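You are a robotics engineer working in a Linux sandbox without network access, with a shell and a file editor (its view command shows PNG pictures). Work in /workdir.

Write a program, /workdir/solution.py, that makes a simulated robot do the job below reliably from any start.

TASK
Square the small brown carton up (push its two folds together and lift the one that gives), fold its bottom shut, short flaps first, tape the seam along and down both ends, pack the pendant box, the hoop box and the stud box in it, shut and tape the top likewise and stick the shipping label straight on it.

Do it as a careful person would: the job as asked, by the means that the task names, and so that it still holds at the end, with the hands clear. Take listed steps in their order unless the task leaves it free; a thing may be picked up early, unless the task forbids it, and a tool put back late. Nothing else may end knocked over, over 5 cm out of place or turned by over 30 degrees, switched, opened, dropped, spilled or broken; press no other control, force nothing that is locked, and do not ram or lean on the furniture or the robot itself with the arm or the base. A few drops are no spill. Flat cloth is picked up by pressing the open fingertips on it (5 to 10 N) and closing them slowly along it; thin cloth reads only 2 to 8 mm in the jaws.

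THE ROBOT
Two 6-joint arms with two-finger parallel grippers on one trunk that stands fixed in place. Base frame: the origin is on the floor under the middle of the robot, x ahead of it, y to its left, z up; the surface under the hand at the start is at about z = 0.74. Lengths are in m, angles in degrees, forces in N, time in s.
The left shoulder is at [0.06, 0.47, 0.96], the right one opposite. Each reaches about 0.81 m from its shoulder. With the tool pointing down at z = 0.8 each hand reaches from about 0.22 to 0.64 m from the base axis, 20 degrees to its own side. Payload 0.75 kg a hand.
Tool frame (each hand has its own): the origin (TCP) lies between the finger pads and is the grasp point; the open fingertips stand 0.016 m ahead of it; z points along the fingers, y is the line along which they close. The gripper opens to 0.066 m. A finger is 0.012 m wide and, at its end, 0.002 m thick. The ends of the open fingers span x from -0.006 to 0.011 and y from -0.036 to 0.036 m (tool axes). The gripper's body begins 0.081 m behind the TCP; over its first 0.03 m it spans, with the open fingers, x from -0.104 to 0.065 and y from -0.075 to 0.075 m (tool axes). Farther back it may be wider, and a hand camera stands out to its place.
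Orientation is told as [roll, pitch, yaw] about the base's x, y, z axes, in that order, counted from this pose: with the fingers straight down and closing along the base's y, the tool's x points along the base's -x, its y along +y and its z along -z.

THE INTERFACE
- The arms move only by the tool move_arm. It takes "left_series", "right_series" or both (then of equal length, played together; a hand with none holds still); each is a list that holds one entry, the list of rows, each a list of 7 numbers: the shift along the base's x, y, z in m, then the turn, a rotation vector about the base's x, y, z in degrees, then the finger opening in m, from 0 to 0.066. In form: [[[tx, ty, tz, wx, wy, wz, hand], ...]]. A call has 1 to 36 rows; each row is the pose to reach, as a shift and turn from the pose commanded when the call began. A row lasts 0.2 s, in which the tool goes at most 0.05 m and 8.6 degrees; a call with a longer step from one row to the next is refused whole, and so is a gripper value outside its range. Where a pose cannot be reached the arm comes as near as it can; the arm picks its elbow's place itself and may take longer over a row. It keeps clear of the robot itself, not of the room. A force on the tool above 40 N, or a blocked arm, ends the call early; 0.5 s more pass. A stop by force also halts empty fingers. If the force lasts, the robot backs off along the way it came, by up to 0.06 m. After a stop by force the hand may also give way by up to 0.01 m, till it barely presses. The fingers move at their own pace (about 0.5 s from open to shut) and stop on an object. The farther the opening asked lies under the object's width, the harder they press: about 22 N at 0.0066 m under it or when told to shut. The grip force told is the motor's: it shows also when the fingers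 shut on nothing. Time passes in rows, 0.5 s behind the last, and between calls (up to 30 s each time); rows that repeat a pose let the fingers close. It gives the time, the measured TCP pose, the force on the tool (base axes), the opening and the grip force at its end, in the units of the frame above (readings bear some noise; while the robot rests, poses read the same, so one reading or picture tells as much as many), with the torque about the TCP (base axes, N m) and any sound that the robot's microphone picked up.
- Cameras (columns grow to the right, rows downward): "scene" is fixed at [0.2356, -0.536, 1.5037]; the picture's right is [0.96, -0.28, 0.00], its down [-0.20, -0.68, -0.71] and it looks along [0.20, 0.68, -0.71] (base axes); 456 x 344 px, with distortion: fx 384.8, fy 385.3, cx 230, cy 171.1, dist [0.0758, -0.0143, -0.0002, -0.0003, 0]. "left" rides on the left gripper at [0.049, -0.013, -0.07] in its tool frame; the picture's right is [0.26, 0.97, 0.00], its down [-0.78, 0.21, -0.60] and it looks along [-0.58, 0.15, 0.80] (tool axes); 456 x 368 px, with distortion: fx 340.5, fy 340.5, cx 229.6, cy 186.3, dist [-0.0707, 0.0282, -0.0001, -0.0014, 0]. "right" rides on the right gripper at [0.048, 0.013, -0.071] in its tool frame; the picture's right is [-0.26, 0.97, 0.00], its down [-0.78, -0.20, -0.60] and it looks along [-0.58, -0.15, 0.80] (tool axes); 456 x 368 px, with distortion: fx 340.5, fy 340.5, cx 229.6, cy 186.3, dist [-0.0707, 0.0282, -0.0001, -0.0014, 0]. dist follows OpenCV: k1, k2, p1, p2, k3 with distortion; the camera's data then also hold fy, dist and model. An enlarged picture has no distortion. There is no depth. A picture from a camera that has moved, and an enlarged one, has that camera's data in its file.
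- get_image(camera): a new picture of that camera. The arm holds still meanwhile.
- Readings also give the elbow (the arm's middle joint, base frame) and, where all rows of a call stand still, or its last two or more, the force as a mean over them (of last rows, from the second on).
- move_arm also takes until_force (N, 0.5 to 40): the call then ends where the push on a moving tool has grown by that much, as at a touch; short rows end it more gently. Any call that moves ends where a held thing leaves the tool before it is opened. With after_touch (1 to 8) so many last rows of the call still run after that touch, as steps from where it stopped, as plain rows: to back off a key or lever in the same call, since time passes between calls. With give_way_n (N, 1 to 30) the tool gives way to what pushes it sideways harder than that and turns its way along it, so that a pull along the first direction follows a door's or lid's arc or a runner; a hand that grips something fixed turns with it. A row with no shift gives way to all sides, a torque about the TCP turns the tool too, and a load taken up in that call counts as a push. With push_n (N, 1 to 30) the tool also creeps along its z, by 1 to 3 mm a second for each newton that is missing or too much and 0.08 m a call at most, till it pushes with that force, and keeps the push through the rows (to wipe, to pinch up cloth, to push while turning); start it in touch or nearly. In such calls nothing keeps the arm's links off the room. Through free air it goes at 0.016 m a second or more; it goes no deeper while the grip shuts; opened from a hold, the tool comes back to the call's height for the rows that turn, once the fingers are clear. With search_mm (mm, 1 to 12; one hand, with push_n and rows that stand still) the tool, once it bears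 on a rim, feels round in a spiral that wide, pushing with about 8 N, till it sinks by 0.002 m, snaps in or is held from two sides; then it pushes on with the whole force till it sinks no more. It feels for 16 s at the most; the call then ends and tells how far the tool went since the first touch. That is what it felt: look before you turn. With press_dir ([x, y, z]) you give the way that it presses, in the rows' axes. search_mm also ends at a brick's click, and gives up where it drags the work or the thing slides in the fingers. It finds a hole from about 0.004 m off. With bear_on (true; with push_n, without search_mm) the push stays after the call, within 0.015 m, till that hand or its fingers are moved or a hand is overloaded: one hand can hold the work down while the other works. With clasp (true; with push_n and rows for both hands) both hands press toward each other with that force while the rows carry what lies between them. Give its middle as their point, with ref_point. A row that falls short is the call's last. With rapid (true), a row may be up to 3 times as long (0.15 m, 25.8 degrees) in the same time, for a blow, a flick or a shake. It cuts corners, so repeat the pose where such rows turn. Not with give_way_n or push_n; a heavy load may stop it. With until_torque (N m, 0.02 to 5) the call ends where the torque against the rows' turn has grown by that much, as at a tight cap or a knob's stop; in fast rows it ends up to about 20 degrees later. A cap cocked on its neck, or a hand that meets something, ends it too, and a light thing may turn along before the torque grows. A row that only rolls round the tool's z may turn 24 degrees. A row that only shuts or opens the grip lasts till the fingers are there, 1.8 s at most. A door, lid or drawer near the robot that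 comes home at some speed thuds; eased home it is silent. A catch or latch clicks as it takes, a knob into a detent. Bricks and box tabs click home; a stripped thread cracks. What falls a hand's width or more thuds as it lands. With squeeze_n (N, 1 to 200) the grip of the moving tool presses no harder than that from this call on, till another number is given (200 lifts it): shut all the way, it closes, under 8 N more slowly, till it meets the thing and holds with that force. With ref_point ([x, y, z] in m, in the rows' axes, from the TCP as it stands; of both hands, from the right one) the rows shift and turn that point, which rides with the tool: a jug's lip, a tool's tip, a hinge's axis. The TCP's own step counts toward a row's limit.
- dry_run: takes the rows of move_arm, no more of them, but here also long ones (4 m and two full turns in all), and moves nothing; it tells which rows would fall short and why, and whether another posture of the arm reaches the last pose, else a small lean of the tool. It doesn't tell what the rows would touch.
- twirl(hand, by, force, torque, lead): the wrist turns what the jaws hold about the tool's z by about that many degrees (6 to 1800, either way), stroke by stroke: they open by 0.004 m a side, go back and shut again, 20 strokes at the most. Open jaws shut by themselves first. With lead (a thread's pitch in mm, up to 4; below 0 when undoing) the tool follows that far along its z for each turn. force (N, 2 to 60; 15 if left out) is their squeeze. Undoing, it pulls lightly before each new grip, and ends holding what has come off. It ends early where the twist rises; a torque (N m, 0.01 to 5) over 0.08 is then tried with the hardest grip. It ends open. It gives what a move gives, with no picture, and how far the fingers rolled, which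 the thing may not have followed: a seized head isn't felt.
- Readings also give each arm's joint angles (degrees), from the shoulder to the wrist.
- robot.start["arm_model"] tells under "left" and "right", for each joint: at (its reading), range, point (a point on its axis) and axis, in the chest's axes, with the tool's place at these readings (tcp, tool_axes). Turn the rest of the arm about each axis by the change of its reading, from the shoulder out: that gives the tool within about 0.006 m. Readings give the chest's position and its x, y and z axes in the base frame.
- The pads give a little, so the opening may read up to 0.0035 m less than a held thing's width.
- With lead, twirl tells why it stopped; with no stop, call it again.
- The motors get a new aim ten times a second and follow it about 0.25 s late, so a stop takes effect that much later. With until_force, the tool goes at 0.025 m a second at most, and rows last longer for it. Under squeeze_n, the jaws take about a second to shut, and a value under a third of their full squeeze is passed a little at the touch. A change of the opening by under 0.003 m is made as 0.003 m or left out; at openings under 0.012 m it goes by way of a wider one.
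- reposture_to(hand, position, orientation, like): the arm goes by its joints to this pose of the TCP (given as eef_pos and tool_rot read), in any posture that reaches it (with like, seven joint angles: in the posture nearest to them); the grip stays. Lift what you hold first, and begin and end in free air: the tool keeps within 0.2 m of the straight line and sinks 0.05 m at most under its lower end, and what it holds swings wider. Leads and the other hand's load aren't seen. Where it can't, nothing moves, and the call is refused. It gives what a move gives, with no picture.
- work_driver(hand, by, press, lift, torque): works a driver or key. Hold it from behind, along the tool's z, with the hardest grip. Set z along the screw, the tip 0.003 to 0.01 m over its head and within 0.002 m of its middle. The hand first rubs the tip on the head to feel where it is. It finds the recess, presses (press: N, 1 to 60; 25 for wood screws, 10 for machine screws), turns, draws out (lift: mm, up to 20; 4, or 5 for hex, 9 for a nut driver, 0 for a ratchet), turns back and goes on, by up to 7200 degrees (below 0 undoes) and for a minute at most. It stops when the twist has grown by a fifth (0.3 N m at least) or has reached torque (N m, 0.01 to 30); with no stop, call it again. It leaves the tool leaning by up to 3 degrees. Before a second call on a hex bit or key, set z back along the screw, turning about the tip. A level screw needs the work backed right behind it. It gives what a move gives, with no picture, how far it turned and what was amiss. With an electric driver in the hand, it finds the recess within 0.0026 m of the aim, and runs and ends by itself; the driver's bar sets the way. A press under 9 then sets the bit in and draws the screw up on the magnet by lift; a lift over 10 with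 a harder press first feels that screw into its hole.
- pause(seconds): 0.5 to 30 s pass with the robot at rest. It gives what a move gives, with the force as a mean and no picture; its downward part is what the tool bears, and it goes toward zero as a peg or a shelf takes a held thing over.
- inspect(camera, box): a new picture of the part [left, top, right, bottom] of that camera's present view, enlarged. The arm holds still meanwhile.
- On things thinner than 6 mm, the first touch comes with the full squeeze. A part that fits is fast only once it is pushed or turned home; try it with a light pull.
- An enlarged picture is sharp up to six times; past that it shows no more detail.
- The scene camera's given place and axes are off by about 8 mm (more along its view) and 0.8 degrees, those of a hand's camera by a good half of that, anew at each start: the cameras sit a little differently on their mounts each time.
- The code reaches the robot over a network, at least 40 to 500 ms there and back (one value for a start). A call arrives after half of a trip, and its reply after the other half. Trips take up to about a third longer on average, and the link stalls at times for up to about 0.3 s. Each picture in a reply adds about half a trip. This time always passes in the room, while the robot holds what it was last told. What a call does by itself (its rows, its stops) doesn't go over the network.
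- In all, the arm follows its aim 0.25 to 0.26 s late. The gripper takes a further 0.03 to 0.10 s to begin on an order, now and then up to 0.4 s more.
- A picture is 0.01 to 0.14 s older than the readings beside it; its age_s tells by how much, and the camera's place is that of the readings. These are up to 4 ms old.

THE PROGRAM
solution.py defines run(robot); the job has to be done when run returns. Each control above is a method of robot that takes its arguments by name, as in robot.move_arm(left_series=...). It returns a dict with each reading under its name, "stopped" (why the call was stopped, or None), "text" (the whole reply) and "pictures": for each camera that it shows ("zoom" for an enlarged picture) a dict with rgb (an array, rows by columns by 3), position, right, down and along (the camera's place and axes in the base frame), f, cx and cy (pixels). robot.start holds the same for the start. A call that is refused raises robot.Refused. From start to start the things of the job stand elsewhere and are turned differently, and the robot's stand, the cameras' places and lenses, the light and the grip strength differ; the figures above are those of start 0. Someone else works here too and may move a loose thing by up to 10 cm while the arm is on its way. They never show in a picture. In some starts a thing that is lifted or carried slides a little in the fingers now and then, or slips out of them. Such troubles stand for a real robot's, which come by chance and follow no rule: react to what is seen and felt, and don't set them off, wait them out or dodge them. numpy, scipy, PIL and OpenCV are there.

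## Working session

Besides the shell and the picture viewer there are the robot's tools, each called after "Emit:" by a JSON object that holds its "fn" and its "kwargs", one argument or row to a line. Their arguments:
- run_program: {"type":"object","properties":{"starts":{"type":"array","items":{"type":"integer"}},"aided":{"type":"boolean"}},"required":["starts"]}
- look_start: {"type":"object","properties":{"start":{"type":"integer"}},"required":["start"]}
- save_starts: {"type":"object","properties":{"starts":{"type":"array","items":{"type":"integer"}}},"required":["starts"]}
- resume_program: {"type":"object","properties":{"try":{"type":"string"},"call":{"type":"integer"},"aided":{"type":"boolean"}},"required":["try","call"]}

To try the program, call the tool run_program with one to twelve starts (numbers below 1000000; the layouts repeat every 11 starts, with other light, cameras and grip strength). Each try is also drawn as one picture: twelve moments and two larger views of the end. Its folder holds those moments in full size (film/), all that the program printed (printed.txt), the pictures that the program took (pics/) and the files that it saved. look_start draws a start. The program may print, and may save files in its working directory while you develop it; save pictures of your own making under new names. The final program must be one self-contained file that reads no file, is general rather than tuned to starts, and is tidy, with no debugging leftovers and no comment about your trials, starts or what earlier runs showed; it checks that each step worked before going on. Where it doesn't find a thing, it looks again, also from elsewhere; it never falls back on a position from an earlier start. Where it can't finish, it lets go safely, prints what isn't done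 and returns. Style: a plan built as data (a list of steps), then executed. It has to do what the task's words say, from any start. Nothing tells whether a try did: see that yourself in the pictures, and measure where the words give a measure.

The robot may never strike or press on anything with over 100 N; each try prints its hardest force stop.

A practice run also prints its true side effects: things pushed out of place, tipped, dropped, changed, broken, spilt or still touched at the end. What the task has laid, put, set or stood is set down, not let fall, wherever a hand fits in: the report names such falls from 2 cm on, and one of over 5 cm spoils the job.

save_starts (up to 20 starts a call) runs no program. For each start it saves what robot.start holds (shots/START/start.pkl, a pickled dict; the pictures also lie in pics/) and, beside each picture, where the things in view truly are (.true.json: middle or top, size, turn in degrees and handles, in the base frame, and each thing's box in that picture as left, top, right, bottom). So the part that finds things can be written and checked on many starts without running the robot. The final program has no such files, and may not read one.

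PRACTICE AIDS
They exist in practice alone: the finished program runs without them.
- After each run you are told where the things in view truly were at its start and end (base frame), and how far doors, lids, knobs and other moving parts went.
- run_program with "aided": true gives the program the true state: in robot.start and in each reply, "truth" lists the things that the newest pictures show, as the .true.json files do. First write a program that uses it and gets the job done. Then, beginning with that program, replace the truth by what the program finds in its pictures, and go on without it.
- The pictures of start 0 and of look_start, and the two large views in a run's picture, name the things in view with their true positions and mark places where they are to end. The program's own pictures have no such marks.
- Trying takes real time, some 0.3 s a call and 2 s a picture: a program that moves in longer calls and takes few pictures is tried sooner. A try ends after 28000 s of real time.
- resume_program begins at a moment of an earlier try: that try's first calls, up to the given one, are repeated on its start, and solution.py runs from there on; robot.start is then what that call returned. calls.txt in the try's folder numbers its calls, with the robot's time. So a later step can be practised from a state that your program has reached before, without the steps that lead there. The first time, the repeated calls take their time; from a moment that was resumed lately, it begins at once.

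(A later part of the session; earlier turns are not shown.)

```bash
cd /workdir && cat src/a_motion.py
```

```text
import contextlib
import copy
import functools
import itertools
import re

import cv2
import numpy as np
from scipy.optimize import least_squares
from scipy.sparse import coo_matrix
from scipy.sparse.csgraph import connected_components
from scipy.spatial.transform import Rotation

# ---------------------------------------------------------------- geometry

TABLE = 0.74
X, Y, UP = np.eye(3)
DOWN = np.diag([-1.0, 1.0, -1.0])   # the tool's axes with the fingers straight down
OPEN = 0.066                        # widest opening of the fingers
TIP = 0.016                         # the fingertips stand this far ahead of the TCP


class Failed(Exception):
    """A step did not work out."""


def turn(vector):
    return Rotation.from_rotvec(np.radians(vector)).as_matrix()


def turn_of(matrix):
    return np.degrees(Rotation.from_matrix(matrix).as_rotvec())


def spin(angle):
    c, s = cos(angle), sin(angle)
    return np.array([[c, -s, 0], [s, c, 0], [0, 0, 1]])


def pitch(angle):
    c, s = cos(angle), sin(angle)
    return np.array([[c, 0, s], [0, 1, 0], [-s, 0, c]])


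def cos(angle):
    return np.cos(np.radians(angle))


def sin(angle):
    return np.sin(np.radians(angle))


def atan(y, x):
    return np.degrees(np.arctan2(y, x))


def wrap(angle, period=360):
    return (angle + period / 2) % period - period / 2


def norm(vector):
    return np.linalg.norm(vector, axis=-1)


def unit(vector):
    return np.asarray(vector, float) / norm(vector)[..., None]


def heading(vector):
    return atan(vector[1], vector[0])


def toward(angle):
    return np.array([cos(angle), sin(angle), 0])


def at_height(point, z):
    return np.array([point[0], point[1], z])


def arc(angle, along, radius):
    """The point at that angle above a level direction."""
    return radius * (cos(angle) * along + sin(angle) * UP)


def frame(z, x):
    z = unit(z)
    x = unit(x - z * (x @ z))
    return np.column_stack([x, np.cross(z, x), z])


def tilt(course, lean, roll=0):
    """The tool leaning from straight down to point along a course; roll 0 has the camera below."""
    return spin(course) @ pitch(-lean) @ DOWN @ spin(roll)


def by_tip(tip, axes, opening=None):
    """The pose that puts the fingertips at a place."""
    return tip - TIP * axes[:, 2], axes, opening


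# ---------------------------------------------------------------- arms

JOINTS = [0, 1, 3, 4, 5, 6]                         # the readings that belong to real joints
UPPER_ARM, FOREARM, WRIST = (0.0596, 0.3), 0.3, 0.1997
LAG = np.array([.25, .68, .55, .22, .18, .35])      # degrees that friction holds each joint back
STIFFNESS = np.array([55, 300, 265, 48, 48, 10])  # N m for each radian
# Balls that fill the hand, in the tool's axes: x, y, z and radius. The first six move with the fingers.
GRIPPER = np.array([(0, 0, .008, .008), (0, 0, .008, .008), (.004, -.002, -.022, .012), (.004, .002, -.022, .012),
                    (.008, -.007, -.052, .015), (.008, .007, -.052, .015), (0, -.057, -.095, .02), (0, .057, -.095, .02),
                    (0, 0, -.1, .035), (.046, 0, -.082, .022), (-.095, 0, -.118, .026), (-.055, 0, -.135, .022),
                    (0, 0, -.15, .036), (0, 0, -.2, .04)])
NOTHING = np.zeros((0, 4))


class Hand:
    """One arm. p, R, w and q are what is wanted of it, pos and rot where it truly is."""

    def __init__(self, bot, side):
        self.bot, self.side = bot, side
        self.sign = 1 if side == 'left' else -1
        model = bot.last['arm_model'][side]
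        self.shoulder = np.add(model['point'][1], bot.last['chest position'])
        self.limits = np.array(model['range'])[JOINTS] + [2, -2]
        self.offset = np.zeros(6)       # true joint angles less their readings
        self.sag = np.zeros(6)          # readings less the command, at rest
        self.way = np.zeros(6)          # the sense in which each joint last turned
        self.load = NOTHING             # balls that fill what the hand holds
        self.taken = None               # the poses by which it took up a box or the gun, and its joint angles at the last
        self.w = float(np.clip(self.width, 0, OPEN))
        self.halt()

    def reading(self, name):
        return np.array(self.bot.last[f'{self.side}_{name}'])

    @property
    def width(self):
        return self.reading('gripper_width')

    @property
    def force(self):
        return self.reading('ft_force')

    @property
    def q_read(self):
        return self.reading('joint angles')[JOINTS]

    @property
    def pose_read(self):
        return self.reading('eef_pos'), Rotation.from_euler('xyz', self.reading('tool_rot'), True).as_matrix() @ DOWN

    @property
    def pos(self):
        return self.pose_read[0] + self.fk(self.q_read + self.offset)[0] - self.fk(self.q_read)[0]

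    @property
    def rot(self):
        return self.fk(self.q_read + self.offset)[1]

    @property
    def lag(self):
        return self.pos - self.p

    def chain(self, q):
        base = spin(-self.sign * q[0])
        elbow = self.shoulder + base @ pitch(q[1]) @ [UPPER_ARM[0], 0, UPPER_ARM[1]]
        fore = base @ pitch(q[1] + q[2])
        return elbow, elbow + FOREARM * fore[:, 2], fore @ spin(-self.sign * q[3]) @ pitch(q[4]) @ spin(-self.sign * q[5])

    def fk(self, q):
        _, wrist, axes = self.chain(q)
        return wrist + WRIST * axes[:, 2], axes

    def postures(self, p, axes):
        """The joint angles that reach a pose."""
        d = p - WRIST * axes[:, 2] - self.shoulder
        upper, kink = np.hypot(*UPPER_ARM), atan(*UPPER_ARM)
        c = (d @ d - upper ** 2 - FOREARM ** 2) / (2 * upper * FOREARM)
        if not -0.88 < c < 0.995:
            return []
        bend = np.degrees(np.arccos(c))
        lift = atan(np.hypot(d[0], d[1]), d[2]) - atan(FOREARM * sin(bend), upper + FOREARM * c) - kink
        m = (spin(heading(d)) @ pitch(lift + bend + kink)).T @ axes
        a, b, g = atan(m[1, 2], m[0, 2]), atan(np.hypot(m[0, 2], m[1, 2]), m[2, 2]), atan(m[2, 1], -m[2, 0])
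        both = [np.array([-self.sign * heading(d), lift, bend + kink,
                          wrap(k - self.sign * a), s * b, wrap(k - self.sign * g)]) for k, s in ((0, 1), (180, -1))]
        return [q for q in both if np.all((q > self.limits[:, 0]) & (q < self.limits[:, 1]))]

    def follow(self, q, poses):
        """The joint angles along a path, as far as the arm gets without a change of posture."""
        path = []
        for pose in poses:
            near = [s for s in self.postures(pose[0], pose[1]) if abs(s - q).max() < 50]
            if not near:
                break
            q = near[0]
            path.append(q)
        return path

    def pressing(self, pose, force, point):
        """The pose to aim at, so that the soft arm stands at a pose and pushes with a force at a point."""
        q = min(self.postures(*pose[:2]), key=lambda q: abs(q - self.q).max(), default=None)
        if q is None:
            return pose
        lever = (point - pose[0]) @ pose[1]
        moved = np.array([p + axes @ lever for p, axes in map(self.fk, q + np.degrees(np.eye(6) / 1000))])
        return (*self.fk(q + np.degrees(1000 * (moved - point) @ force / STIFFNESS)), *pose[2:])

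    def balls(self, q):
        """Balls that fill the forearm, the hand and its load: their middles for each row of joint angles, and radii."""
        q = np.atleast_2d(q) * [-self.sign, 1, 1, -self.sign, 1, -self.sign]
        upper, fore = (Rotation.from_euler('ZY', np.c_[q[:, 0], bend], True) for bend in (q[:, 1], q[:, 1] + q[:, 2]))
        elbow = self.shoulder + upper.apply([UPPER_ARM[0], 0, UPPER_ARM[1]])
        arm = elbow[:, None] + fore.apply(UP)[:, None] * np.linspace(0, FOREARM, 7)[:, None]
        held = np.vstack([GRIPPER, self.load]) + [0, 0, WRIST, 0]
        held[:6, 1] += np.tile([-0.5, 0.5], 3) * self.width
        axes = (fore * Rotation.from_euler('ZYZ', q[:, 3:], True)).as_matrix()
        hand = arm[:, -1:] + held[:, :3] @ axes.transpose(0, 2, 1)
        return np.concatenate([hand, arm[:, :-1]], 1), np.r_[held[:, 3], [0.035] * 6]

    def halt(self):
        """Takes the place where the arm stands for its command."""
        self.command, self.way = self.pose_read, np.zeros(6)
        self.p, self.R, self.q = self.pos, self.rot, self.q_read + self.offset

    def aim(self, q, way):
        return q - self.offset + LAG * way - self.sag

    def trim(self):
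        """At rest in free air, what is left between the wanted and the reached angles is sag."""
        if abs(self.q[4]) > 8:
            self.sag = np.clip(self.sag + self.q_read + self.offset - self.q, -4, 4)


def densify(start, poses, step, swing):
    """Fills in rows between poses for one or both hands; None keeps the value before."""
    now, rows = list(start), []
    for k in range(max(map(len, poses))):
        goals = [[a if b is None else b for a, b in itertools.zip_longest(c, track[min(k, len(track) - 1)])]
                 for c, track in zip(now, poses)]
        turns = [turn_of(g[1] @ c[1].T) for c, g in zip(now, goals)]
        n = max(max(norm(g[0] - c[0]) / step, norm(t) / swing) for c, g, t in zip(now, goals, turns))
        n = max(1, int(np.ceil(n - 1e-6)))
        for f in np.arange(1, n + 1) / n:
            rows.append([(c[0] + (g[0] - c[0]) * f, turn(t * f) @ c[1], c[2] + (g[2] - c[2]) * f)
                         for c, g, t in zip(now, goals, turns)])
        now = goals
    return list(zip(*rows))


class Block:
    """One or more upright boxes that the arms keep clear of."""

    def __init__(self, centre, size, top, yaw=0):
        self.centre, self.half, self.top, self.axes = np.atleast_2d(centre)[:, :2], np.array(size) / 2, top, spin(yaw)[:2, :2]

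    def distance(self, points):
        beside = abs((points[..., None, :2] - self.centre) @ self.axes) - self.half
        return np.maximum(beside.max(-1), points[..., 2:] - self.top).min(-1)


class Bot:
    """Moves the two arms in true coordinates."""

    def __init__(self, robot):
        self.robot, self.last, self.heard = robot, robot.start, ''
        self.left, self.right = self.hands = Hand(self, 'left'), Hand(self, 'right')
        self.blocks = {'table': Block((1, 0), (1.7, 3), TABLE), 'stand': Block((0, 0), (0.356, 1.3), 0.833)}

    def call(self, name, **arguments):
        try:
            reply = getattr(self.robot, name)(**arguments)
        except self.robot.Refused as refusal:
            raise Failed(f'{name} is refused: {refusal}') from None
        if 'left_eef_pos' in reply:
            self.last = reply
        self.heard += ' '.join(re.findall(r'heard: (.*)', reply['text']))
        return reply

    def play(self, tracks, step=0.035, swing=6.5, free=False, **options):
        """Takes one or both hands through poses (place, axes, opening)."""
        hands = list(tracks)
        dense = densify([(h.p, h.R, h.w) for h in hands], [tracks[h] for h in hands], step, swing)
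        rows = {h: self.rows(h, poses) for h, poses in zip(hands, dense)}
        for first in range(0, len(dense[0]), 36):
            part = {h: rows[h][first:first + 36] for h in hands}
            series = {f'{h.side}_series': [[[*map(float, p - h.command[0]), *map(float, turn_of(R @ h.command[1].T)),
                                             float(np.clip(pose[2], 0, OPEN))] for (p, R), pose, *_ in part[h]]]
                      for h in hands}
            reply = self.call('move_arm', **series, **options)
            for h in hands:
                h.command, (h.p, h.R, h.w), h.q, h.way = part[h][-1]
            if reply['stopped'] or any('out of reach' in key for key in reply):
                row = re.search(r'row (\d+)', reply['stopped'] or '')
                for h in hands:
                    h.w = part[h][min(int(row[1]), len(part[h])) - 1 if row else -1][1][2]
                    h.halt()
                raise Failed(reply['stopped'] or 'a hand falls short of its aim')
        if free:
            for h in hands:
                h.trim()

    @staticmethod
    def rows(hand, poses):
        path = hand.follow(hand.q, poses)
        if len(path) < len(poses):
            raise Failed(f'the {hand.side} hand cannot reach {np.round(poses[len(path)][0], 3)}')
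        rows, last, way, (p, axes) = [], hand.q, hand.way, hand.command
        for pose, q in zip(poses, path):
            way, last = np.clip(way + (q - last) / 0.06, -1, 1), q
            goal = hand.fk(hand.aim(q, way))
            shift, swing = goal[0] - p, turn_of(goal[1] @ axes.T)
            p = p + shift * min(1, 0.049 / (norm(shift) + 1e-9))
            axes = turn(swing * min(1, 8.4 / (norm(swing) + 1e-9))) @ axes
            rows.append(((p, axes), pose, q, way))
        return rows

    def go(self, hand, *poses, **options):
        self.play({hand: poses}, **options)

    def fly(self, hand, *poses, **options):
        self.play({hand: poses}, free=True, **options)

    def shift(self, hand, vector, **options):
        self.go(hand, (hand.p + vector,), **options)

    def grip(self, hand, opening, **options):
        self.go(hand, (None, None, opening), **options)

    def settle(self, goals, most=0.02):
        """Aims beyond the goals till the hands are truly there."""
        for _ in range(3):
            if max(norm(h.pos - goal) for h, goal in goals.items()) > 0.0015:
                self.play({h: [(goal + np.clip(h.p - h.pos, -most, most),)] for h, goal in goals.items()})

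    def track(self, hand, poses, most=0.015, **options):
        """Goes from pose to pose, making up at each for what the hand fell short at the one before."""
        lead = np.zeros(3)
        for p, *rest in poses:
            self.go(hand, (p + lead, *rest), **options)
            lead = np.clip(lead - 0.8 * (hand.pos - p), -most, most)

    def clearance(self, hand, q, ignore=()):
        """For each row of joint angles, the distance from the things round the arm."""
        middles, radii = hand.balls(q)
        return np.min([block.distance(middles) - radii for name, block in self.blocks.items() if name not in ignore], (0, 2))

    def apart(self, hand, q):
        """For each row of joint angles, the distance from the other arm."""
        other = self.hands[hand is self.left]
        (middles, radii), (others, their_radii) = hand.balls(q), other.balls(other.q)
        return (norm(middles[:, :, None] - others) - radii[:, None] - their_radii).min((1, 2))

    def posture_for(self, hand, poses, ignore=(), margin=0.008):
        """Joint angles at the first pose from which the arm can go through all poses, or None."""
        dense = densify([(poses[0][0], poses[0][1], 0)], [poses], 0.03, 8)[0]
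        best = None, -np.inf
        for q in hand.postures(*poses[0][:2]):
            path = np.array(hand.follow(q, dense))
            if len(path) == len(dense) and self.clearance(hand, path, ignore).min() > margin:
                room = (np.minimum(path - hand.limits[:, 0], hand.limits[:, 1] - path) * [2, 2, 2, 1, 1, 1]).min()
                score = min(room, 20) + min(abs(path[:, 4]).min(), 15) - abs(q - hand.q).sum() / 40
                if room > 5 and path[:, 2].min() > 30 and score > best[1]:
                    best = q, score
        return best[0]

    def travel(self, hand, poses, ignore=(), margin=0.008):
        """Brings the hand through free air to the first of the poses, in a posture that suits them all."""
        goal = self.posture_for(hand, poses, ignore, margin)
        if goal is None:
            raise Failed(f'the {hand.side} hand has no posture for {np.round(poses[0][0], 3)}')
        if len(poses[0]) > 2 and poses[0][2] is not None and abs(poses[0][2] - hand.w) > 0.002:
            self.grip(hand, poses[0][2])
        self.move_joints(hand, goal)

    def move_joints(self, hand, goal):
        """Goes by the joints, and by way of other postures where the direct way is not free.
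        A hand with a load keeps it ahead of the robot and keeps pointing downward."""
        def room(q):
            middles = hand.balls(q)[0]
            rooms = [self.clearance(hand, q), self.apart(hand, q) - 0.01]
            if len(hand.load):
                rooms += [middles[:, 13, 2] - middles[:, 12, 2] + 0.015, middles[:, len(GRIPPER):-6, 0].min(1) - 0.16]
            return np.min(rooms, 0)

        def score(corners):
            path = np.vstack([np.linspace(a, b, int(abs(b - a).max() / 4) + 2) for a, b in zip(corners, corners[1:])])
            near_ends = [left + abs(path - end).max(1) / 1500 for left, end in zip(at_ends, corners[[0, -1]])]
            short = (room(path) - np.min(near_ends, 0).clip(max=0.03)).min()
            return min(short, 0) - abs(np.diff(corners, axis=0) * [1, 1, 1, 0.4, 0.6, 0.3]).sum() / 40000, short

        def search(count):
            line = corners = np.linspace(hand.q, goal, count + 2)
            result = score(line)
            for number in range(900):
                trial = (line if number < 150 else corners).copy()
                trial[1:-1] += chance.normal(0, 1, (count, 6)) * [20, 20, 20, 30, 25, 30] * chance.choice([0.15, 0.4, 1.2])
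                trial[1:-1] = np.clip(trial[1:-1], [max(best[[0, -1], 0].min() - 30, -60), -42, 30, -167, -97, -167],
                                      [min(best[[0, -1], 0].max() + 30, 110), best[[0, -1], 1].max() + 8, 150, 167, 100, 167])
                result, corners = max((result, corners), (score(trial), trial), key=lambda pair: pair[0])
                if number > 300 and result[1] >= 0:
                    break
            return result, corners

        at_ends, chance = room([hand.q, goal]) - 0.004, np.random.default_rng(0)
        best = np.array([hand.q, goal])
        result = score(best)
        for attempt in range(14):
            if result[1] >= -0.001 * attempt:
                break
            result, best = max((result, best), search(2 + attempt % 2), key=lambda pair: pair[0])
        if result[1] < -0.018:
            raise Failed(f'the {hand.side} arm finds no free way')
        for a, b in zip(best, best[1:]):
            for q in np.linspace(a, b, int(abs(b - a).max() / 70) + 2)[1:]:
                self.hop(hand, q)
        hand.trim()

    def hop(self, hand, q):
        way = np.clip(hand.way + (q - hand.q) / 0.06, -1, 1)
        aim = np.clip(hand.aim(q, way), *hand.limits.T)
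        p, axes = hand.fk(aim)
        try:
            self.call('reposture_to', hand=hand.side, position=p.tolist(), like=np.insert(aim, 2, 0).tolist(),
                      orientation=Rotation.from_matrix(axes @ DOWN).as_euler('xyz', True).tolist())
        except Failed:
            if abs(q - hand.q).max() < 12:
                raise
            self.hop(hand, (hand.q + q) / 2)
            return self.hop(hand, q)
        if self.last['stopped']:
            hand.halt()
            raise Failed(self.last['stopped'])
        hand.command, hand.q, hand.way = (p, axes), q, way
        hand.p, hand.R = hand.fk(q)

    def touch(self, hand, direction, distance):
        """Steps along a direction till something stands in the way."""
        push = -hand.force @ direction
        for _ in range(int(distance / 0.003)):
            before = hand.pos
            self.shift(hand, 0.003 * direction)
            push, earlier = -hand.force @ direction, push
            if (hand.pos - before) @ direction < 0.0006 and push > earlier + 3:
                return True
        return False
```

```bash
cd /workdir && cat src/e_job.py; sed -n 1,60p dev/aid.py | cut -c1-260
```

```text
# ---------------------------------------------------------------- looking and reaching

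PARK = {'left': np.array([0.0, -40, 135, 0, 75, 0]), 'right': np.array([-50.0, -40, 135, 0, 75, 0])}
# Postures from which the hand cameras see the table from many sides.
LOOKS = np.array([[82, -10, 138, -85, 57, -25], [28, 17, 82, 7, 76, -80], [25, 4, 96, 9, 57, -117],
                  [6, 17, 97, -108, -88, -146], [6, -2, 140, 101, 69, 16], [87, 28, 80, 110, -64, 41],
                  [86, 43, 61, 108, -93, 87], [85, -9, 139, 89, -64, 149], [51, 46, 37, 8, 86, 122],
                  [59, 36, 58, -3, 81, 78]], float)
SIGHT = unit([-0.43, 0, 0.89])      # the way in which a hand camera looks past the fingers


class Bench:
    """Knows where the things are, and gets the hands to them."""

    def __init__(self, robot):
        self.bot = Bot(robot)
        self.left, self.right = self.hands = self.bot.hands
        self.eyes = Eyes(self.bot)
        self.boxes = {name: Box(name) for name in BOX_HUES}
        self.label, self.gun, self.blank, self.carton = Label('label'), Gun('tape gun'), Blank('carton'), Carton('carton')

    def park(self, *hands):
        for hand in hands or self.hands:
            if abs(hand.q - PARK[hand.side]).max() > 3:
                self.bot.move_joints(hand, PARK[hand.side])

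    def put_back(self, hand):
        """Sets down what a hand holds, the way it was taken up."""
        (above, *lift), posture = hand.taken
        self.bot.move_joints(hand, posture)
        hand.load, hand.taken = NOTHING, None
        self.bot.go(hand, *lift[-2::-1], step=0.008)
        self.bot.grip(hand, above[2])
        self.bot.fly(hand, above, step=0.015)

    def let_go(self):
        """Draws the hands back from wherever they are, puts back what they hold and parks them."""
        for hand in self.hands:
            hand.halt()
            if hand.width < 0.01 and hand.taken:
                hand.load, hand.taken = NOTHING, None
            if hand.pos[2] < TABLE + 0.27:
                back = -0.04 * at_height(hand.R[:, 2], 0) ** 3
                with contextlib.suppress(Failed):
                    self.bot.fly(hand, (hand.p + back + 0.02 * UP,), (at_height(hand.p + back, max(hand.p[2] + 0.06, TABLE + 0.23)),), step=0.012)
        for hand in self.hands:
            with contextlib.suppress(Failed):
                if hand.taken:
                    self.put_back(hand)
                self.park(hand)

    def survey(self):
        """Looks at the table from many sides, which tells the errors of joints and cameras, and finds all things."""
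        blocks = self.bot.blocks
        blocks.update(things=Block((0.6, 0), (0.9, 1.4), TABLE + 0.11), back=Block((0.85, 0), (0.56, 1.4), 1.1))
        for hand in self.hands:
            self.bot.hop(hand, hand.q - [0, 2, 0, 0, 0, 0])
        self.park()
        views = [self.eyes.zoom(np.array([x, y, LID]), 0.17) for x, y in ((.42, -.1), (.42, .15), (.42, .4), (.62, .2))]
        views = [view for view in views if view]
        for hand in self.hands:
            for q in LOOKS:
                self.bot.move_joints(hand, q)
                views.append(self.eyes.look(hand))
            self.park(hand)
        self.eyes.calibrate(views)
        things = [*self.boxes.values(), self.label, self.gun, self.blank]
        doubtful = [thing for thing in things if not thing.update(views, near=False) or thing.quality < thing.sure - 0.1]
        if doubtful:
            views += self.scan()
        for thing in things:
            if thing in doubtful and not thing.update(views, near=False):
                raise Failed(f'the {thing.name} is not to be seen')
            self.note(thing)
        wood = likeness(views, GRID + TABLE * UP, WOOD, True)
        self.edge = table_edge(wood)
        del blocks['things'], blocks['back']
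        blocks['leaflet'] = Block((bare_up_to(wood, 0.5, 0.25, 0.38) + 0.25, 0.275), (0.4, 0.35), 1.1)
        front = bare_up_to(wood, 0.4, -0.65, -0.3)
        blocks['display'] = Block([(front + 0.2, -0.65), (front + 0.27, -0.65)], (0.4, 0.6), np.array([TABLE + 0.05, 1.1]))
        self.lane = np.array([max(self.edge + 0.075, 0.29), -0.3])
        self.queue = sorted(self.boxes, key=lambda name: norm(self.boxes[name].values[:2] - self.lane))
        blocks['wall'] = Block((0.5, self.gun.values[1] + 0.35), (1, 0.4), 1.6)

    def note(self, thing):
        """Has the arms keep clear of a thing."""
        along, yaw = thing.axes[:, 0], thing.values[2]
        if isinstance(thing, Box):
            block = Block(thing.centre, BOX[:2], LID, yaw)
        elif thing is self.label:
            block = Block(thing.centre + 0.026 * along, (0.142, 0.12), LABEL_LEVEL, yaw)
        elif thing is self.gun:
            middles = thing.centre + np.array([(-0.12, -0.027, 0), (0, 0, 0), (0.08, -0.04, 0)]) @ thing.axes.T
            block = Block(middles, [(0.14, 0.03), (0.112, 0.112), (0.1, 0.08)], thing.level - np.array([0.01, 0, 0]), yaw)
        elif thing is self.blank:
            run, rise = 2 * HALF_WIDE * toward(thing.values[3])[:2]
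            block = Block(thing.centre + run / 2 * along, (0.21 + abs(run), 0.24), TABLE + 2 * CARD + rise, yaw)
        else:
            block = Block(thing.centre, (0.208, 0.158), thing.level + 0.008 + FLAP * cos(thing.folds.min()), yaw)
        self.bot.blocks[thing.name] = block

    def glance(self, thing):
        """Pictures of a thing from all cameras that face it."""
        views = [self.eyes.zoom(thing.centre, thing.radius)]
        for hand in self.hands:
            ray = (thing.centre - hand.pos) @ hand.rot - LENS * [1, hand.sign, 1]
            if 0.1 < norm(ray) < 0.6 and unit(ray) @ (LENS_AXES[:, 2] * [1, hand.sign, 1]) > cos(28):
                views.append(self.eyes.look(hand))
        views = [view for view in views if view]
        for view, hand in itertools.product(views, self.hands):
            middles, radii = hand.balls(hand.q_read + hand.offset)
            view.cover(middles[0, len(GRIPPER):-6], radii[len(GRIPPER):-6])
        return views

    def peer(self, hand, point, aside=0):
        """Holds a hand's camera over a place, if it can."""
        course = heading(point - hand.shoulder)
        for lean, distance, swing in itertools.product((0, 15, -15, 30), (0.28, 0.22), (aside, aside / 2, -20, 20)):
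            axes = tilt(course + swing, lean)
            pose = point - axes @ (distance * SIGHT + LENS), axes, OPEN
            q = self.bot.posture_for(hand, [pose], margin=0.03)
            if q is not None and self.bot.apart(hand, q)[0] > 0.05:
                self.bot.travel(hand, [pose])
                return True
        return False

    def overview(self, thing):
        """Pictures of a thing with no arm over it: from the scene camera, and from a hand if the arms hide it from that."""
        views = self.glance(thing)
        points = corners_of(thing.shape(thing.values))
        if not any((view.shows(view.project(points)) & ~view.at(view.arms, view.project(points))).mean() > 0.7 for view in views):
            for hand in self.hands:
                if self.peer(hand, thing.centre):
                    views.append(self.eyes.look(hand))
                    self.park(hand)
        return views

    def scan(self):
        """Pictures of the whole table from above."""
        views = []
        for hand in self.hands:
            for x, y in ((0.4, 0.6), (0.4, 0.4), (0.35, 0.15), (0.5, 0.1)):
                if self.peer(hand, np.array([x, hand.sign * y, LID]), -20):
                    views.append(self.eyes.look(hand))
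            self.park(hand)
        return views

    def seek(self, thing, free=None):
        """Looks for a thing from elsewhere, with the hands that are free."""
        free, views = self.hands if free is None else free, []
        for aside in (0, 40, -40) if free else ():
            self.park(*free)
            views += [self.eyes.zoom(thing.centre, thing.radius + 0.1)] * (aside == 0)
            for hand in free:
                if self.peer(hand, thing.centre, aside):
                    views.append(self.eyes.look(hand))
                    self.park(hand)
            if thing.update([view for view in views if view]):
                return
        if len(free) < 2 or not thing.update([view for view in views if view] + self.scan(), near=False):
            raise Failed(f'the {thing.name} is not to be seen')

    def find(self, thing, free=None):
        """Looks where a thing is now."""
        if not thing.update(self.glance(thing)):
            self.seek(thing, free)
        self.note(thing)

    def choose(self, route, options, ignore=()):
        """The first option, a hand and what else a route takes, with which that hand can go the route."""
        return next((option for option in options if self.bot.posture_for(option[0], route(*option), ignore) is not None), None)

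    def line_up(self, thing, go, free=None):
        """Has go() bring the hands near a thing, and again till they are near where it is seen from there."""
        sought = False
        for _ in range(4):
            go()
            before = thing.values
            if thing.update(self.glance(thing)) or sought:
                self.note(thing)
                if norm(thing.values[:2] - before[:2]) < 0.025 and abs(wrap(thing.values[2] - before[2], 180)) < 12:
                    return go()
            else:
                self.seek(thing, free)
                self.note(thing)
                sought = True
        raise Failed(f'the {thing.name} does not stay where it is seen')

    def approach(self, thing, route, options, ignore=(), free=None):
        """Brings a hand to the start of a route at a thing. Gives the hand and the route."""
        def go():
            option = self.choose(route, options, (thing.name, *ignore))
            if option is None:
                raise Failed(f'no hand gets at the {thing.name}')
            self.bot.travel(option[0], route(*option), (thing.name, *ignore))
            return option[0], route(*option)

        return self.line_up(thing, go, free)

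    def drag(self, thing, hands, spot, top, moves):
        """Presses the spread fingertips on a spot of a thing and draws it along the table.
        The moves tell the spot's shift in x and y and the turn, from the start on; it makes as many as the arm can."""
        def route(hand, count, lean, way):
            axes = tilt(thing.values[2] + way, lean)
            tip = at_height(thing.centre + thing.axes @ spot, top + 0.003)
            return [by_tip(tip + 0.09 * UP + 0.03 * axes[:, 0], axes, OPEN), by_tip(tip, axes),
                    *[by_tip(tip + at_height(move, 0), spin(move[2]) @ axes) for move in moves[:count]]]

        options = itertools.product(hands, range(len(moves), 0, -1), (0, 12, 24), (0, 180) if thing is self.blank else (90, -90))
        before = thing.centre
        hand, (_, start, *path) = self.approach(thing, route, list(options), ['table', *self.boxes])
        if norm(thing.centre - before) > 0.025:
            return
        legs = np.diff([start[0], *[pose[0] for pose in path]], axis=0)
        self.bot.fly(hand, (start[0] + 0.012 * UP,))
        self.bot.go(hand, start, step=0.006)
        self.bot.go(hand, start, start, start, *path[:-1], (path[-1][0] + 0.004 * unit(legs[-1]), path[-1][1]),
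                    step=max(0.012, norm(legs).sum() / 26), push_n=7)
        self.bot.shift(hand, 0.05 * UP, step=0.02)
        self.bot.hop(hand, hand.q - [0, 4, 0, 0, 0, 0])
        move = moves[len(path) - 1]
        shift = at_height(move, 0) + (np.eye(3) - spin(move[2])) @ thing.axes @ spot
        thing.values = thing.values + np.r_[shift[:2], move[2], np.zeros(len(thing.values) - 3)]
        self.note(thing)
"""practice aids: truth, marks, logs"""
import pickle, sys, glob, os, time, traceback
import numpy as np
np.set_printoptions(precision=3,suppress=True,linewidth=190)
for f in sorted(glob.glob('/workdir/src/[a-y]_*.py')): exec(compile(open(f).read(),f,'exec'))
class Dev: quiet=False; n=0; truth={}; gauge=(0,np.zeros(3)); data=[]; job=None; use_truth=(); finds=0; keep=True; verbose=(); show=(); tell=repr
def to_kin(t):
    t=dict(t); M=spin(Dev.gauge[0])
    for k in ('centre','top','pivot','handles'):
        if k in t: t[k]=np.array(t[k])@M.T+Dev.gauge[1]
    if 'axis' in t: t['axis']=M@t['axis']
    if 'yaw' in t: t['yaw']+=Dev.gauge[0]
    return t
def T_(name): return to_kin(Dev.truth[name])
_call=Bot.call
def call(s,name,**a):
    r=_call(s,name,**a); Dev.n+=1
    for t in r.get('truth') or []: Dev.truth[t['name'].replace('small brown ','')]=dict(t,n=Dev.n)
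    for l in r['text'].split('\n'):
        if l and 'left_eef_pos' in r and not l.startswith(('left_','right_','time_s','chest','left joints allow','right joints allow','stopped: None','stops so far','taken')): print('   #',Dev.n,l[:130])
    return r
Bot.call=call
Hand.__repr__=lambda s:f"{s.side[0]} {s.pos} lag {np.round(s.lag*1000).astype(int)} F {np.round(s.force).astype(int)} w {s.width:.4f}"
def carton_from(truth):
    E={k[7:]:v for k,v in truth.items() if k.startswith('carton ') and 'pivot' in v}
    phi=[(180-v['now'] if k=='back wall' else v['now']) for k,v in E.items() if 'wall' in k]
    phi=phi[0] if phi else 90.
    c,s=cos(phi),sin(phi); a=np.array([0.1,0,0]); b=0.075*np.array([c,0,s]); v=np.array([0,1.,0]); n=np.array([s,0,-c])
    M={'right wall':(a-b,-v),'back wall':(a+b,-v),'left wall':(b-a,-v)}
    for nm,sg in (('bottom',-1),('top',1)):
        M[f'front {nm} flap']=(-b+sg*0.0457*v-[0,0,0.0015],sg*a/0.1); M[f'back {nm} flap']=(b+sg*0.0457*v+[0,0,0.002],-sg*a/0.1)
        M[f'left {nm} flap']=(-a+sg*0.0418*v-0.002*n,-sg*b/0.075); M[f'right {nm} flap']=(a+sg*0.0418*v+0.002*n,sg*b/0.075)
    P=np.array([M[k][0] for k in E]); Q=np.array([E[k]['pivot'] for k in E])
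    R=Rotation.align_vectors(np.vstack([Q-Q.mean(0),[0.03*np.array(E[k]['axis']) for k in E]]),np.vstack([P-P.mean(0),[0.03*M[k][1] for k in E]]))[0].as_matrix()
    return Q.mean(0)-R@P.mean(0),R,phi,{k:v['now'] for k,v in E.items() if 'flap' in k}
def true_carton():
    n=max(v['n'] for k,v in Dev.truth.items() if k.startswith('carton') and 'pivot' in v)
    return carton_from({k:to_kin(v) for k,v in Dev.truth.items() if v['n']>=n-2})
def true_values(th):
    if isinstance(th,Box): t=T_(th.name); return np.r_[t['centre'][:2],th.values[2]+wrap(t['yaw']-th.values[2],180)]
    if isinstance(th,Label): t=T_('shipping label'); return np.r_[t['centre'][:2],th.values[2]+wrap(t['yaw']+90-th.values[2],180)]
    if isinstance(th,Gun): t=T_('red tape gun'); return np.r_[(t['centre']+spin(t['yaw'])@[.0335,.01,0])[:2],t['yaw']]
    o,R,phi,fl=true_carton()
    if isinstance(th,Blank): return np.r_[(o-R@(0.075*np.array([cos(phi),0,sin(phi)])))[:2],heading(R[:,0]),phi]
    end='top' if R[2,1]>0 else 'bottom'; su=np.sign(R[:,0]@th.axes[:,0]); sn=np.sign(R[:,2]@np.cross(UP,su*R[:,0]))
    names=['left','right'][::int(su)]+['front','back'][::int(sn)]
    return np.r_[o[:2],heading(su*R[:,0]),phi if su*sn>0 else 180-phi,[fl.get(f'{k} {end} flap',np.nan) for k in names]]
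def C(tag='',look=True):
    """prints the true state of the carton"""
    if 'FAKE' in globals(): return
    if look and not Dev.quiet: Dev.job.bot.call('get_image',camera='scene')
    try: o,R,phi,fl=true_carton()
    except Exception: return print('  ',tag,'no truth')
    tip=np.degrees(np.arccos(abs(R[2]).max())); print(f" {tag} c",o,f'yaw {heading(R[:,0]):.0f}'+f' tip {tip:.0f}'*int(tip>1.5)+f' phi {phi:.0f}',' '.join(f"{k[0]}{k.split()[1][0].replace('b','B')}:{v:.0f}" for k,v in sorted(fl.items()) if abs(v)>2.5))
def Z(point,radius):
    if 'FAKE' not in globals(): Dev.job.eyes.zoom(np.array(point),radius)
def flat(v): return {k:(x.side if k=='hand' and x else x) for k,x in v.__dict__.items() if k not in('tones','slopes','hues')}
def watch(cls):
    inner=cls.update
    def update(th,views,*a,**k):
```

```bash
cd /workdir && cat src/d_things.py src/y_plan.py
```

```text
# ---------------------------------------------------------------- the things of the job

HALF_LONG, HALF_WIDE, CARD = 0.1, 0.075, 0.004      # the carton's inside, and its card
LONG_RIM, SHORT_RIM, FLAP = 0.0457, 0.0418, 0.076   # the hinges' distance from the middle, and the flaps' length
BOX = np.array([0.09, 0.055, 0.034])
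LABEL, LABEL_LEVEL = np.array([0.09, 0.06]), TABLE + 0.075
BOX_HUES = {'pendant box': (-0.17, 0.3, -0.4), 'hoop box': (-0.1, -0.49, 0), 'stud box': (0.52, 0.13, 0.21)}
WHITE, RED = (0.6, 0.06, 0.06), (-0.3, 0.49, 0.07)
CELL = 0.005
GRID = np.stack(np.meshgrid(np.arange(0.14, 0.8, CELL), np.arange(-0.75, 0.75, CELL), [0], indexing='ij'), -1)[:, :, 0]

# The tape gun's axes start at its hub: x from the handle to the nose, z up as it lies on the table.
ROLLER, HANDLE, GUN_LEVEL = np.array([0.1075, -0.06, 0]), np.array([-0.0835, -0.027, 0]), TABLE + 0.029
GUN = [slab((-0.187, -0.0585), (-0.038, -0.016), (-0.015, 0.015)), drum(np.zeros(2), 0.054, (-0.024, 0.024)),
       drum(np.zeros(2), 0.038, (0.024, 0.026)), drum(ROLLER[:2], 0.0125, (-0.024, 0.026))]


def carton_solids(corner, folds, legs):
    """The walls, with those flaps that are not folded yet, and the upper flaps. x runs along the carton and z through it.
    Walls and folds go left, right, near, far."""
    long, wide = HALF_LONG * X, HALF_WIDE * toward(corner)
    walls, flaps = [], []
    for k, (middle, along) in enumerate(((-long, wide), (long, wide), (-wide, long), (wide, long))):
        out = np.cross(unit(along), UP)
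        out *= np.sign(out @ middle)
        half, middle, across, rim = norm(along), middle + CARD / 2 * out, (-CARD / 2, CARD / 2), (SHORT_RIM, LONG_RIM)[k // 2]
        height = -rim - FLAP * legs, rim + FLAP * (folds is None)
        walls += placed([slab((-half, half), across, height)], middle, np.c_[unit(along), out, UP])
        if folds is not None:
            flaps += placed([slab((0.002 - half, half - 0.002), across, (0, FLAP))], middle + rim * UP,
                            np.c_[unit(along), arc(folds[k], out, 1), arc(90 + folds[k], out, 1)])
    return walls + flaps


def likeness(views, points, hue, masked=False):
    """How much the pictures show a hue at each of the points, from 0 to 1."""
    total, seen, leeway = 0, 0, (0.45 if hue[0] > 0 else 0.9, 0.2, 0.2)
    for view in views:
        pixels = view.project(points)
        valid = view.shows(pixels) & ~(masked & view.at(view.arms, pixels))
        total, seen = total + valid * np.exp(-norm((view.at(view.hues, pixels) - hue) / leeway) ** 2), seen + valid
    return total / (seen + 0.3)


def peaks(image, count):
    """The places on the table at which a map stands out from what lies round them."""
    image = cv2.blur(image, (11, 11)) - 1.5 * cv2.blur(image, (35, 35))
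    for _ in range(count):
        place = GRID[np.unravel_index(image.argmax(), image.shape)]
        image[norm(GRID - place) < 0.05] = -1
        yield place


class Thing:
    """Something to be found in pictures. Its values begin with x, y and yaw."""
    level, hue, patch = TABLE, None, None   # the height, hue and half size of a plain part round its origin
    radius, stray, masked, enough, sure = 0.09, 0.024, True, 0.4, 0.6
    spread, turns = [0.01, 0.01, 5], np.arange(0, 180, 6.0)

    def __init__(self, name):
        self.name, self.values = name, np.zeros(len(self.spread))

    @property
    def centre(self):
        return at_height(self.values, self.level)

    @property
    def axes(self):
        return spin(self.values[2])

    def facing(self, views, point):
        """The views that show a point best."""
        views = [view for view in views if view.shows(view.project(point), 15)]
        return sorted(views, key=lambda view: norm(view.project(point) - np.divide(view.size, 2)))[:6]

    def score(self, views, values):
        score = agreement(views, self.shape(values), self.masked)
        if self.hue is not None:
            spots = np.array(list(itertools.product(*np.outer(self.patch, np.linspace(-1, 1, 7)), [0])))
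            points = at_height(values, self.level) + spots @ spin(values[2]).T
            score *= min(1, 3.5 * likeness(views, points, self.hue, self.masked).mean())
        return score

    def best(self, views, values, reach, turns, step, count=2):
        views = self.facing(views, at_height(values, self.level))
        fits = [fit(views, self.shape, guess, self.spread, self.masked)
                for guess in sweep(views, self.shape, values, reach, turns, step, self.masked, count if views else 0)]
        return max([(self.score(views, found), found) for found in fits], key=lambda pair: pair[0], default=(0, values))

    def anywhere(self, views, within=2.0):
        alike = likeness(views, GRID + self.level * UP, self.hue) * (norm(GRID - at_height(self.values, 0)) < within)
        return [self.best(views, place, 0.024, self.turns, 0.004) for place in peaks(alike, 4)]

    def around(self, views):
        return self.anywhere(views, 0.17)

    def update(self, views, near=True, far=True):
        """Seeks it where it was and, if it is not plain there, round that place; or else anywhere. Tells whether it was found."""
        if near:
            results = [self.best(views, self.values, self.stray, np.arange(-9, 10, 3.0), self.stray / 8)]
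            if views and far and results[0][0] < self.sure:
                results += [(score - 0.08, values) for score, values in self.around(views)]
        else:
            results = self.anywhere(views)
        self.quality, values = max(results, key=lambda pair: pair[0], default=(0, None))
        if self.quality >= self.enough:
            self.values = values
        return self.quality >= self.enough


class Box(Thing):
    level, patch, enough, sure = LID, (0.038, 0.021), 0.48, 0.66

    def __init__(self, name):
        super().__init__(name)
        self.hue = BOX_HUES[name]

    def shape(self, values):
        return placed([slab(*np.outer(BOX, [-0.5, 0.5]))], at_height(values, LID - BOX[2] / 2), spin(values[2]))


class Label(Thing):
    """The label on its feeder; its yaw points from the free end inward."""
    level, hue, patch, radius, masked, turns = LABEL_LEVEL, WHITE, (0.04, 0.026), 0.11, False, np.arange(-60, 61, 5.0)

    @property
    def tip(self):
        return self.centre - LABEL[0] / 2 * self.axes[:, 0]

    def shape(self, values):
        solids = [slab(*np.outer(LABEL, [-0.5, 0.5]), (-0.0005, 0)),
                  slab((-0.013, 0.095), (-0.0585, 0.0585), (TABLE - LABEL_LEVEL, -0.001))]
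        return placed(solids, at_height(values, LABEL_LEVEL), spin(values[2]))

    def update(self, views, near=True, far=True):
        views = [view.unprinted() for view in views]
        found = super().update(views, near, far)
        if found:
            self.values = fit(self.facing(views, self.centre), lambda values: self.shape(values)[:1], self.values, self.spread, self.masked)
        return found


class LaidLabel(Label):
    """As much of the label as lies flat on the carton, from its far end on."""
    level, masked, enough = TABLE + 2 * LONG_RIM + CARD, True, 0.5

    def __init__(self, values, length):
        self.name, self.values, self.length = 'label', values, length

    def shape(self, values):
        solid = slab(LABEL[0] / 2 - np.array([self.length, 0]), LABEL[1] * np.array([-0.5, 0.5]), (-0.0005, 0))
        return placed([solid], at_height(values, self.level), spin(values[2]))


class Gun(Thing):
    level, hue, patch, radius, turns = GUN_LEVEL + 0.026, RED, (0.024, 0.024), 0.17, np.arange(-180, 180, 5.0)

    def shape(self, values):
        return placed(GUN, at_height(values, GUN_LEVEL), spin(values[2]))


class Blank(Thing):
    """The carton on its side: x, y and yaw of the wall on the table, and the angle at which the next one rises."""
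    radius, enough, sure, spread = 0.23, 0.42, 0.6, [0.01, 0.01, 5, 3]

    @property
    def hinge(self):
        """The middle of the right edge of the wall on the table."""
        return self.centre + HALF_LONG * self.axes[:, 0] + CARD / 2 * UP

    def shape(self, values):
        axes = np.c_[toward(values[2]), UP, toward(values[2] - 90)]
        middle = at_height(values, TABLE + CARD) + axes @ (HALF_WIDE * toward(values[3]))
        return placed(carton_solids(values[3], None, True), middle, axes)

    def around(self, views):
        if self.values[3] < 10:
            return [self.best(views, self.values, 0.12, np.arange(-60, 61, 3.0), 0.006, 3)]
        return [self.best(views, np.r_[self.values[:3], rise], 0.12, np.arange(-12, 13, 4.0), 0.006, 1) for rise in range(4, 95, 8)]

    def anywhere(self, views):
        if self.values[3] > 10:
            return [self.best(views, np.r_[self.values[:3], rise], 0.2, np.arange(-36, 37, 6.0), 0.008, 1) for rise in range(4, 95, 8)]

        def outline(values):
            return placed([slab((-0.177, 0.177), (-0.12, 0.12), (0, 2 * CARD))], at_height(values, TABLE), spin(values[2]))

        patch, results = np.array([0.42, 0.15, TABLE]), []
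        for x, y, yaw in sweep(self.facing(views, patch), outline, patch * [1, 1, 0], 0.24, np.arange(0, 180, 3.0), 0.008):
            for way in (yaw, yaw - 180):
                guess = np.r_[[x, y] - HALF_WIDE * toward(way)[:2], way, 2]
                results.append(self.best(views, guess, 0.009, np.arange(-3, 4, 1.5), 0.003, 1))
        return results


class Carton(Thing):
    """The carton on end: x, y and yaw, the angle of its corners, and how far the four upper flaps are folded."""
    radius, stray, enough, sure, spread = 0.17, 0.048, 0.28, 0.45, [0.01, 0.01, 5, 4, 6, 6, 6, 6]
    legs = True     # the lower flaps are still open, and it stands on them

    @property
    def middle(self):
        return at_height(self.values, TABLE + LONG_RIM + (FLAP if self.legs else CARD / 2))

    @property
    def level(self):
        return self.middle[2] + SHORT_RIM

    @property
    def folds(self):
        return self.values[4:]

    def shape(self, values):
        return placed(carton_solids(values[3], values[4:], self.legs), at_height(values, self.middle[2]), spin(values[2]))

    def around(self, views):
        return [self.best(views, self.values, 0.12, np.arange(-36, 37, 4.0), 0.006, 3)]

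    def anywhere(self, views):
        return [self.best(views, self.values, 0.2, np.arange(-90, 90, 5.0), 0.008, 4)]

    def recognise(self, views, states):
        """Finds which of several states the flaps are in, and how far the long ones are folded."""
        fits = [self.best(views, np.r_[self.values[:4], folds], self.stray, np.arange(-9, 10, 3.0), self.stray / 8) for folds in states]
        self.values = max(fits, key=lambda pair: pair[0])[1]
        if 15 < self.folds[2] < 75:
            for k in (2, 3):
                self.read_fold(views, k, 0, 70)

    def read_fold(self, views, k, low, high, trust=0):
        """Finds how far a flap is folded, between two bounds. With trust, only plain edges overrule what is expected."""
        def shown(angle):
            self.values[4 + k] = angle
            solids = self.shape(self.values)
            return sum((trace(view, solids, 0.0025, True, [4 + k])[4] - 0.3).sum() for view in views) + trust * (abs(angle - expected) < 8)

        self.values, expected = self.values.copy(), self.folds[k]
        self.values[4 + k] = max(np.arange(low, high + 1, 2.5), key=shown)


def table_edge(wood):
    """How far ahead of the robot the table begins, given a map of where wood shows."""
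    profile = np.percentile(wood[:45, 40:200], 70, axis=1)
    return GRID[np.flatnonzero(profile < 0.5 * np.median(profile[-8:])).max(initial=0), 0, 0]


def bare_up_to(wood, near, right, left):
    """How far ahead a strip of the table is bare."""
    x, y = GRID[:, 0, 0], GRID[0, :, 1]
    taken = (cv2.medianBlur(wood.astype(np.float32), 5)[:, (y > right) & (y < left)] < 0.25).sum(1) > 3
    return x[taken & (x > near)].min(initial=x[-1])


# ---------------------------------------------------------------- the plan

class Job(Erecting, Taping, Packing, Labelling):
    def do(self, steps):
        """Carries out the steps of one stage, and begins it again where one of them fails."""
        for _ in range(ATTEMPTS):
            try:
                for name, *arguments in steps:
                    getattr(self, name)(*arguments)
                return True
            except Failed as trouble:
                print(f'{name}: {trouble}')
                self.let_go()
        return False


def closing(end):
    return [(f'fold the {end} shut', [('place_for_folding',), ('fold_short_flaps',), ('hold_short_flaps',), ('fold_near_flap',), ('fold_far_flap',)]),
            (f'tape the {end}', [('place_for_taping',), ('take_gun',), ('raise_gun',), ('hold_top',), ('start_tape',), ('run_tape',),
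                                 ('end_tape',), ('lay_gun',), ('check_tape',)]),
            ('put the tape gun back', [('restore_gun',)])]


ATTEMPTS = 4
PLAN = [
    ('find the things', [('survey',)]),
    ('set the boxes aside', [('clear_boxes',)]),
    ('square the carton up', [('see_blank',), ('slide_blank',), ('lift_fold',), ('overbend',)]),
    ('stand the carton bottom up', [('stand_up',)]),
    *closing('bottom'),
    ('turn the carton over', [('turn_over',)]),
    ('pack the pendant box', [('place_for_packing',), ('pack', 'pendant box', 1)]),
    ('pack the hoop box', [('place_for_packing',), ('pack', 'hoop box', -1)]),
    ('pack the stud box', [('place_for_packing',), ('pack', 'stud box', 0)]),
    *closing('top'),
    ('take the label', [('place_for_label',), ('take_label',)]),
    ('stick the label on', [('lay_label',), ('stick_label',)]),
]


def run(robot):
    job = Job(robot)
    for number, (_, steps) in enumerate(PLAN):
        if not job.do(steps):
            print('Not done:', '; '.join(what for what, _ in PLAN[number:]))
            return
```

```bash
cd /workdir && sed -n 60,120p dev/aid.py | cut -c1-330; sed -n 490,500p runs/128_start1010/calls.txt | cut -c1-200; sed -n 482,490p runs/128_start1010/calls.txt | cut -c1-200;  grep -n "reposture\|refus" runs/128_start1010/log.txt | head
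```

```text
    def update(th,views,*a,**k):
        before=dict(th.__dict__); t=time.process_time(); ok=inner(th,views,*a,**k)
        try: tv=true_values(th)
        except Exception: tv=None
        Dev.finds+=1
        if Dev.keep and len(views)<10: pickle.dump(dict(cls=type(th).__name__,before=before,views=[flat(v) for v in views],true=tv,found=th.values),open(f'find_{Dev.finds:03d}.pkl','wb'))
        if len(views)<10:
            e='' if tv is None else np.round(np.nan_to_num(np.r_[(th.values-tv)[:2]*1000,wrap((th.values-tv)[2:])])).astype(int).tolist()
            print(f"  f{Dev.finds} {th.name[:6]} {''.join(v.hand.side[0] if v.hand else 's' for v in views)} q{th.quality:.2f}{'' if ok else ' NOT FOUND'}",th.values[:2],np.round(th.values[2:]).astype(int).tolist(),'err',e,f'{time.process_time()-t:.0f}s')
        if type(th).__name__ in Dev.use_truth and tv is not None: th.values=np.where(np.isnan(tv),th.values,tv); return True
        return ok
    cls.update=update
if 'FAKE' not in globals():
    watch(Thing); Label.update=(lambda u:lambda th,*a,**k:(u(th,*a,**k),len(a[0])<10 and Dev.truth and print('   refined',(th.values-true_values(th))*[1000,1000,1]))[0])(Label.update); _rf=Carton.read_fold
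    def rf(th,v,k,*a):
        _rf(th,v,k,*a)
        try: print(f'  fold {k}: {th.folds[k]:.0f} true {true_values(th)[4+k]:.0f}')
        except Exception: print(f'  fold {k}: {th.folds[k]:.0f}')
    Carton.read_fold=rf
_play=Bot.play
def play_(s,tracks,*a,**o):
    ok=_play(s,tracks,*a,**o)
    st=[f for f in traceback.extract_stack() if '/src/' in f.filename]; names={f.name for f in st}
    if names&set(Dev.verbose) and not names&{"touch","feel","settle","travel"} and 'FAKE' not in globals():
        f=[f for f in st if '/a_' not in f.filename][-1]; C(f'{Dev.n} {f.name[:6]}:{f.lineno} '+' '.join(map(Dev.tell,tracks))+' |')
    return ok
Bot.play=play_
_hop=Bot.hop; _mj=Bot.move_joints
def mj(s,h,goal):
    n=Dev.n; t=time.process_time(); q=h.q; _mj(s,h,goal)
    if time.process_time()-t>0.3 and 'plan' in Dev.show: print('   plan',[f.name for f in traceback.extract_stack() if '/src/' in f.filename][:2],h.side,q.round(),goal.round(),Dev.n-n,'hops %.1fs'%(time.process_time()-t))
Bot.move_joints=mj
def after(cls,name):
    inner=getattr(cls,name)
    def f(s,h,*a,**k):
        n=Dev.n; r=inner(s,h,*a,**k)
        if {f.name for f in traceback.extract_stack()}&set(Dev.verbose): C(f'{Dev.n} {name}({Dev.n-n}) {h} |')
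        return r
    setattr(cls,name,f)
after(Bot,'touch'); after(Job,'feel'); after(Bot,'settle')
_pl=View.place
def pl(v,e):
    if not any(v is w for w in Dev.views): Dev.views=Dev.views[-3:]+[v]
    return _pl(v,e)
View.place=pl; Dev.views=[]
def draw(views,solids,name):
    out=[]
    for v in views:
        im=cv2.resize(v.rgb,None,fx=1.5,fy=1.5,interpolation=cv2.INTER_CUBIC)
        for p in v.project(Edges(solids,v.eye,0.003).points(corners_of(solids))): cv2.circle(im,tuple(((p+.5)*1.5-.5).clip(-999,9999).round().astype(int)),1,(0,255,255),-1)
        out.append(cv2.copyMakeBorder(im,0,560-im.shape[0],0,0,0))
    cv2.imwrite(f'{name}_{Dev.n}.png',np.hstack(out)[...,::-1]); pickle.dump([flat(v) for v in views],open(f'{name}_{Dev.n}.pkl','wb'))
def G_(tag=''):
    """prints where the roller truly is"""
    if 'FAKE' in globals() or not Dev.truth: return
    J=Dev.job; hub,A=J.held_gun(); t=T_('red tape gun'); c=t['centre']; h=t['handles'][0]
    def res(x):
        R=turn(x)@A
        return np.r_[(c+R@[-0.0934,-0.017,0]-h)/0.0005,(np.degrees(np.arccos(R[2,2]))-t['tilt'])/0.4,wrap(heading(R[:,0])-t['yaw'])*np.hypot(R[0,0],R[1,0])/0.5,x/4]
    x=least_squares(res,np.zeros(3),loss='soft_l1').x; G=turn(x)@A; r=c+G@(ROLLER+[.0335,.01,0]); K=J.carton
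    print('  ',tag,'roller',np.round(1000*(r-K.centre-0.006*UP)@K.axes).astype(int),'err',np.round(1000*(hub+A@ROLLER-r)@K.axes).astype(int),(-x@K.axes).round().astype(int),'th %.0f'%atan(G[:,0]@K.axes[:,0],-G[2,0]),'axis u,z',np.degrees(G[:,2]@K.axes)[[0,2]].round().astype(int))
490 825.5 s reposture_to
491 827.4 s reposture_to
492 828.9 s reposture_to
493 830.4 s reposture_to
494 831.1 s get_image
495 834.0 s reposture_to
496 835.9 s reposture_to
497 837.5 s reposture_to
498 842.7 s move_arm
499 843.9 s move_arm
500 845.6 s move_arm
482 811.1 s inspect
483 813.2 s move_arm
484 814.6 s pause
485 814.9 s inspect
486 817.0 s move_arm
487 820.0 s reposture_to
488 821.7 s reposture_to
489 823.6 s reposture_to
490 825.5 s reposture_to
120:RETRY 493 ('hold_top',) Failed('reposture_to is refused: it found no way there; nothing moved') i:133 i:118 a:374 a:416 a:430 a:430 a:430 a:424 a:274
```

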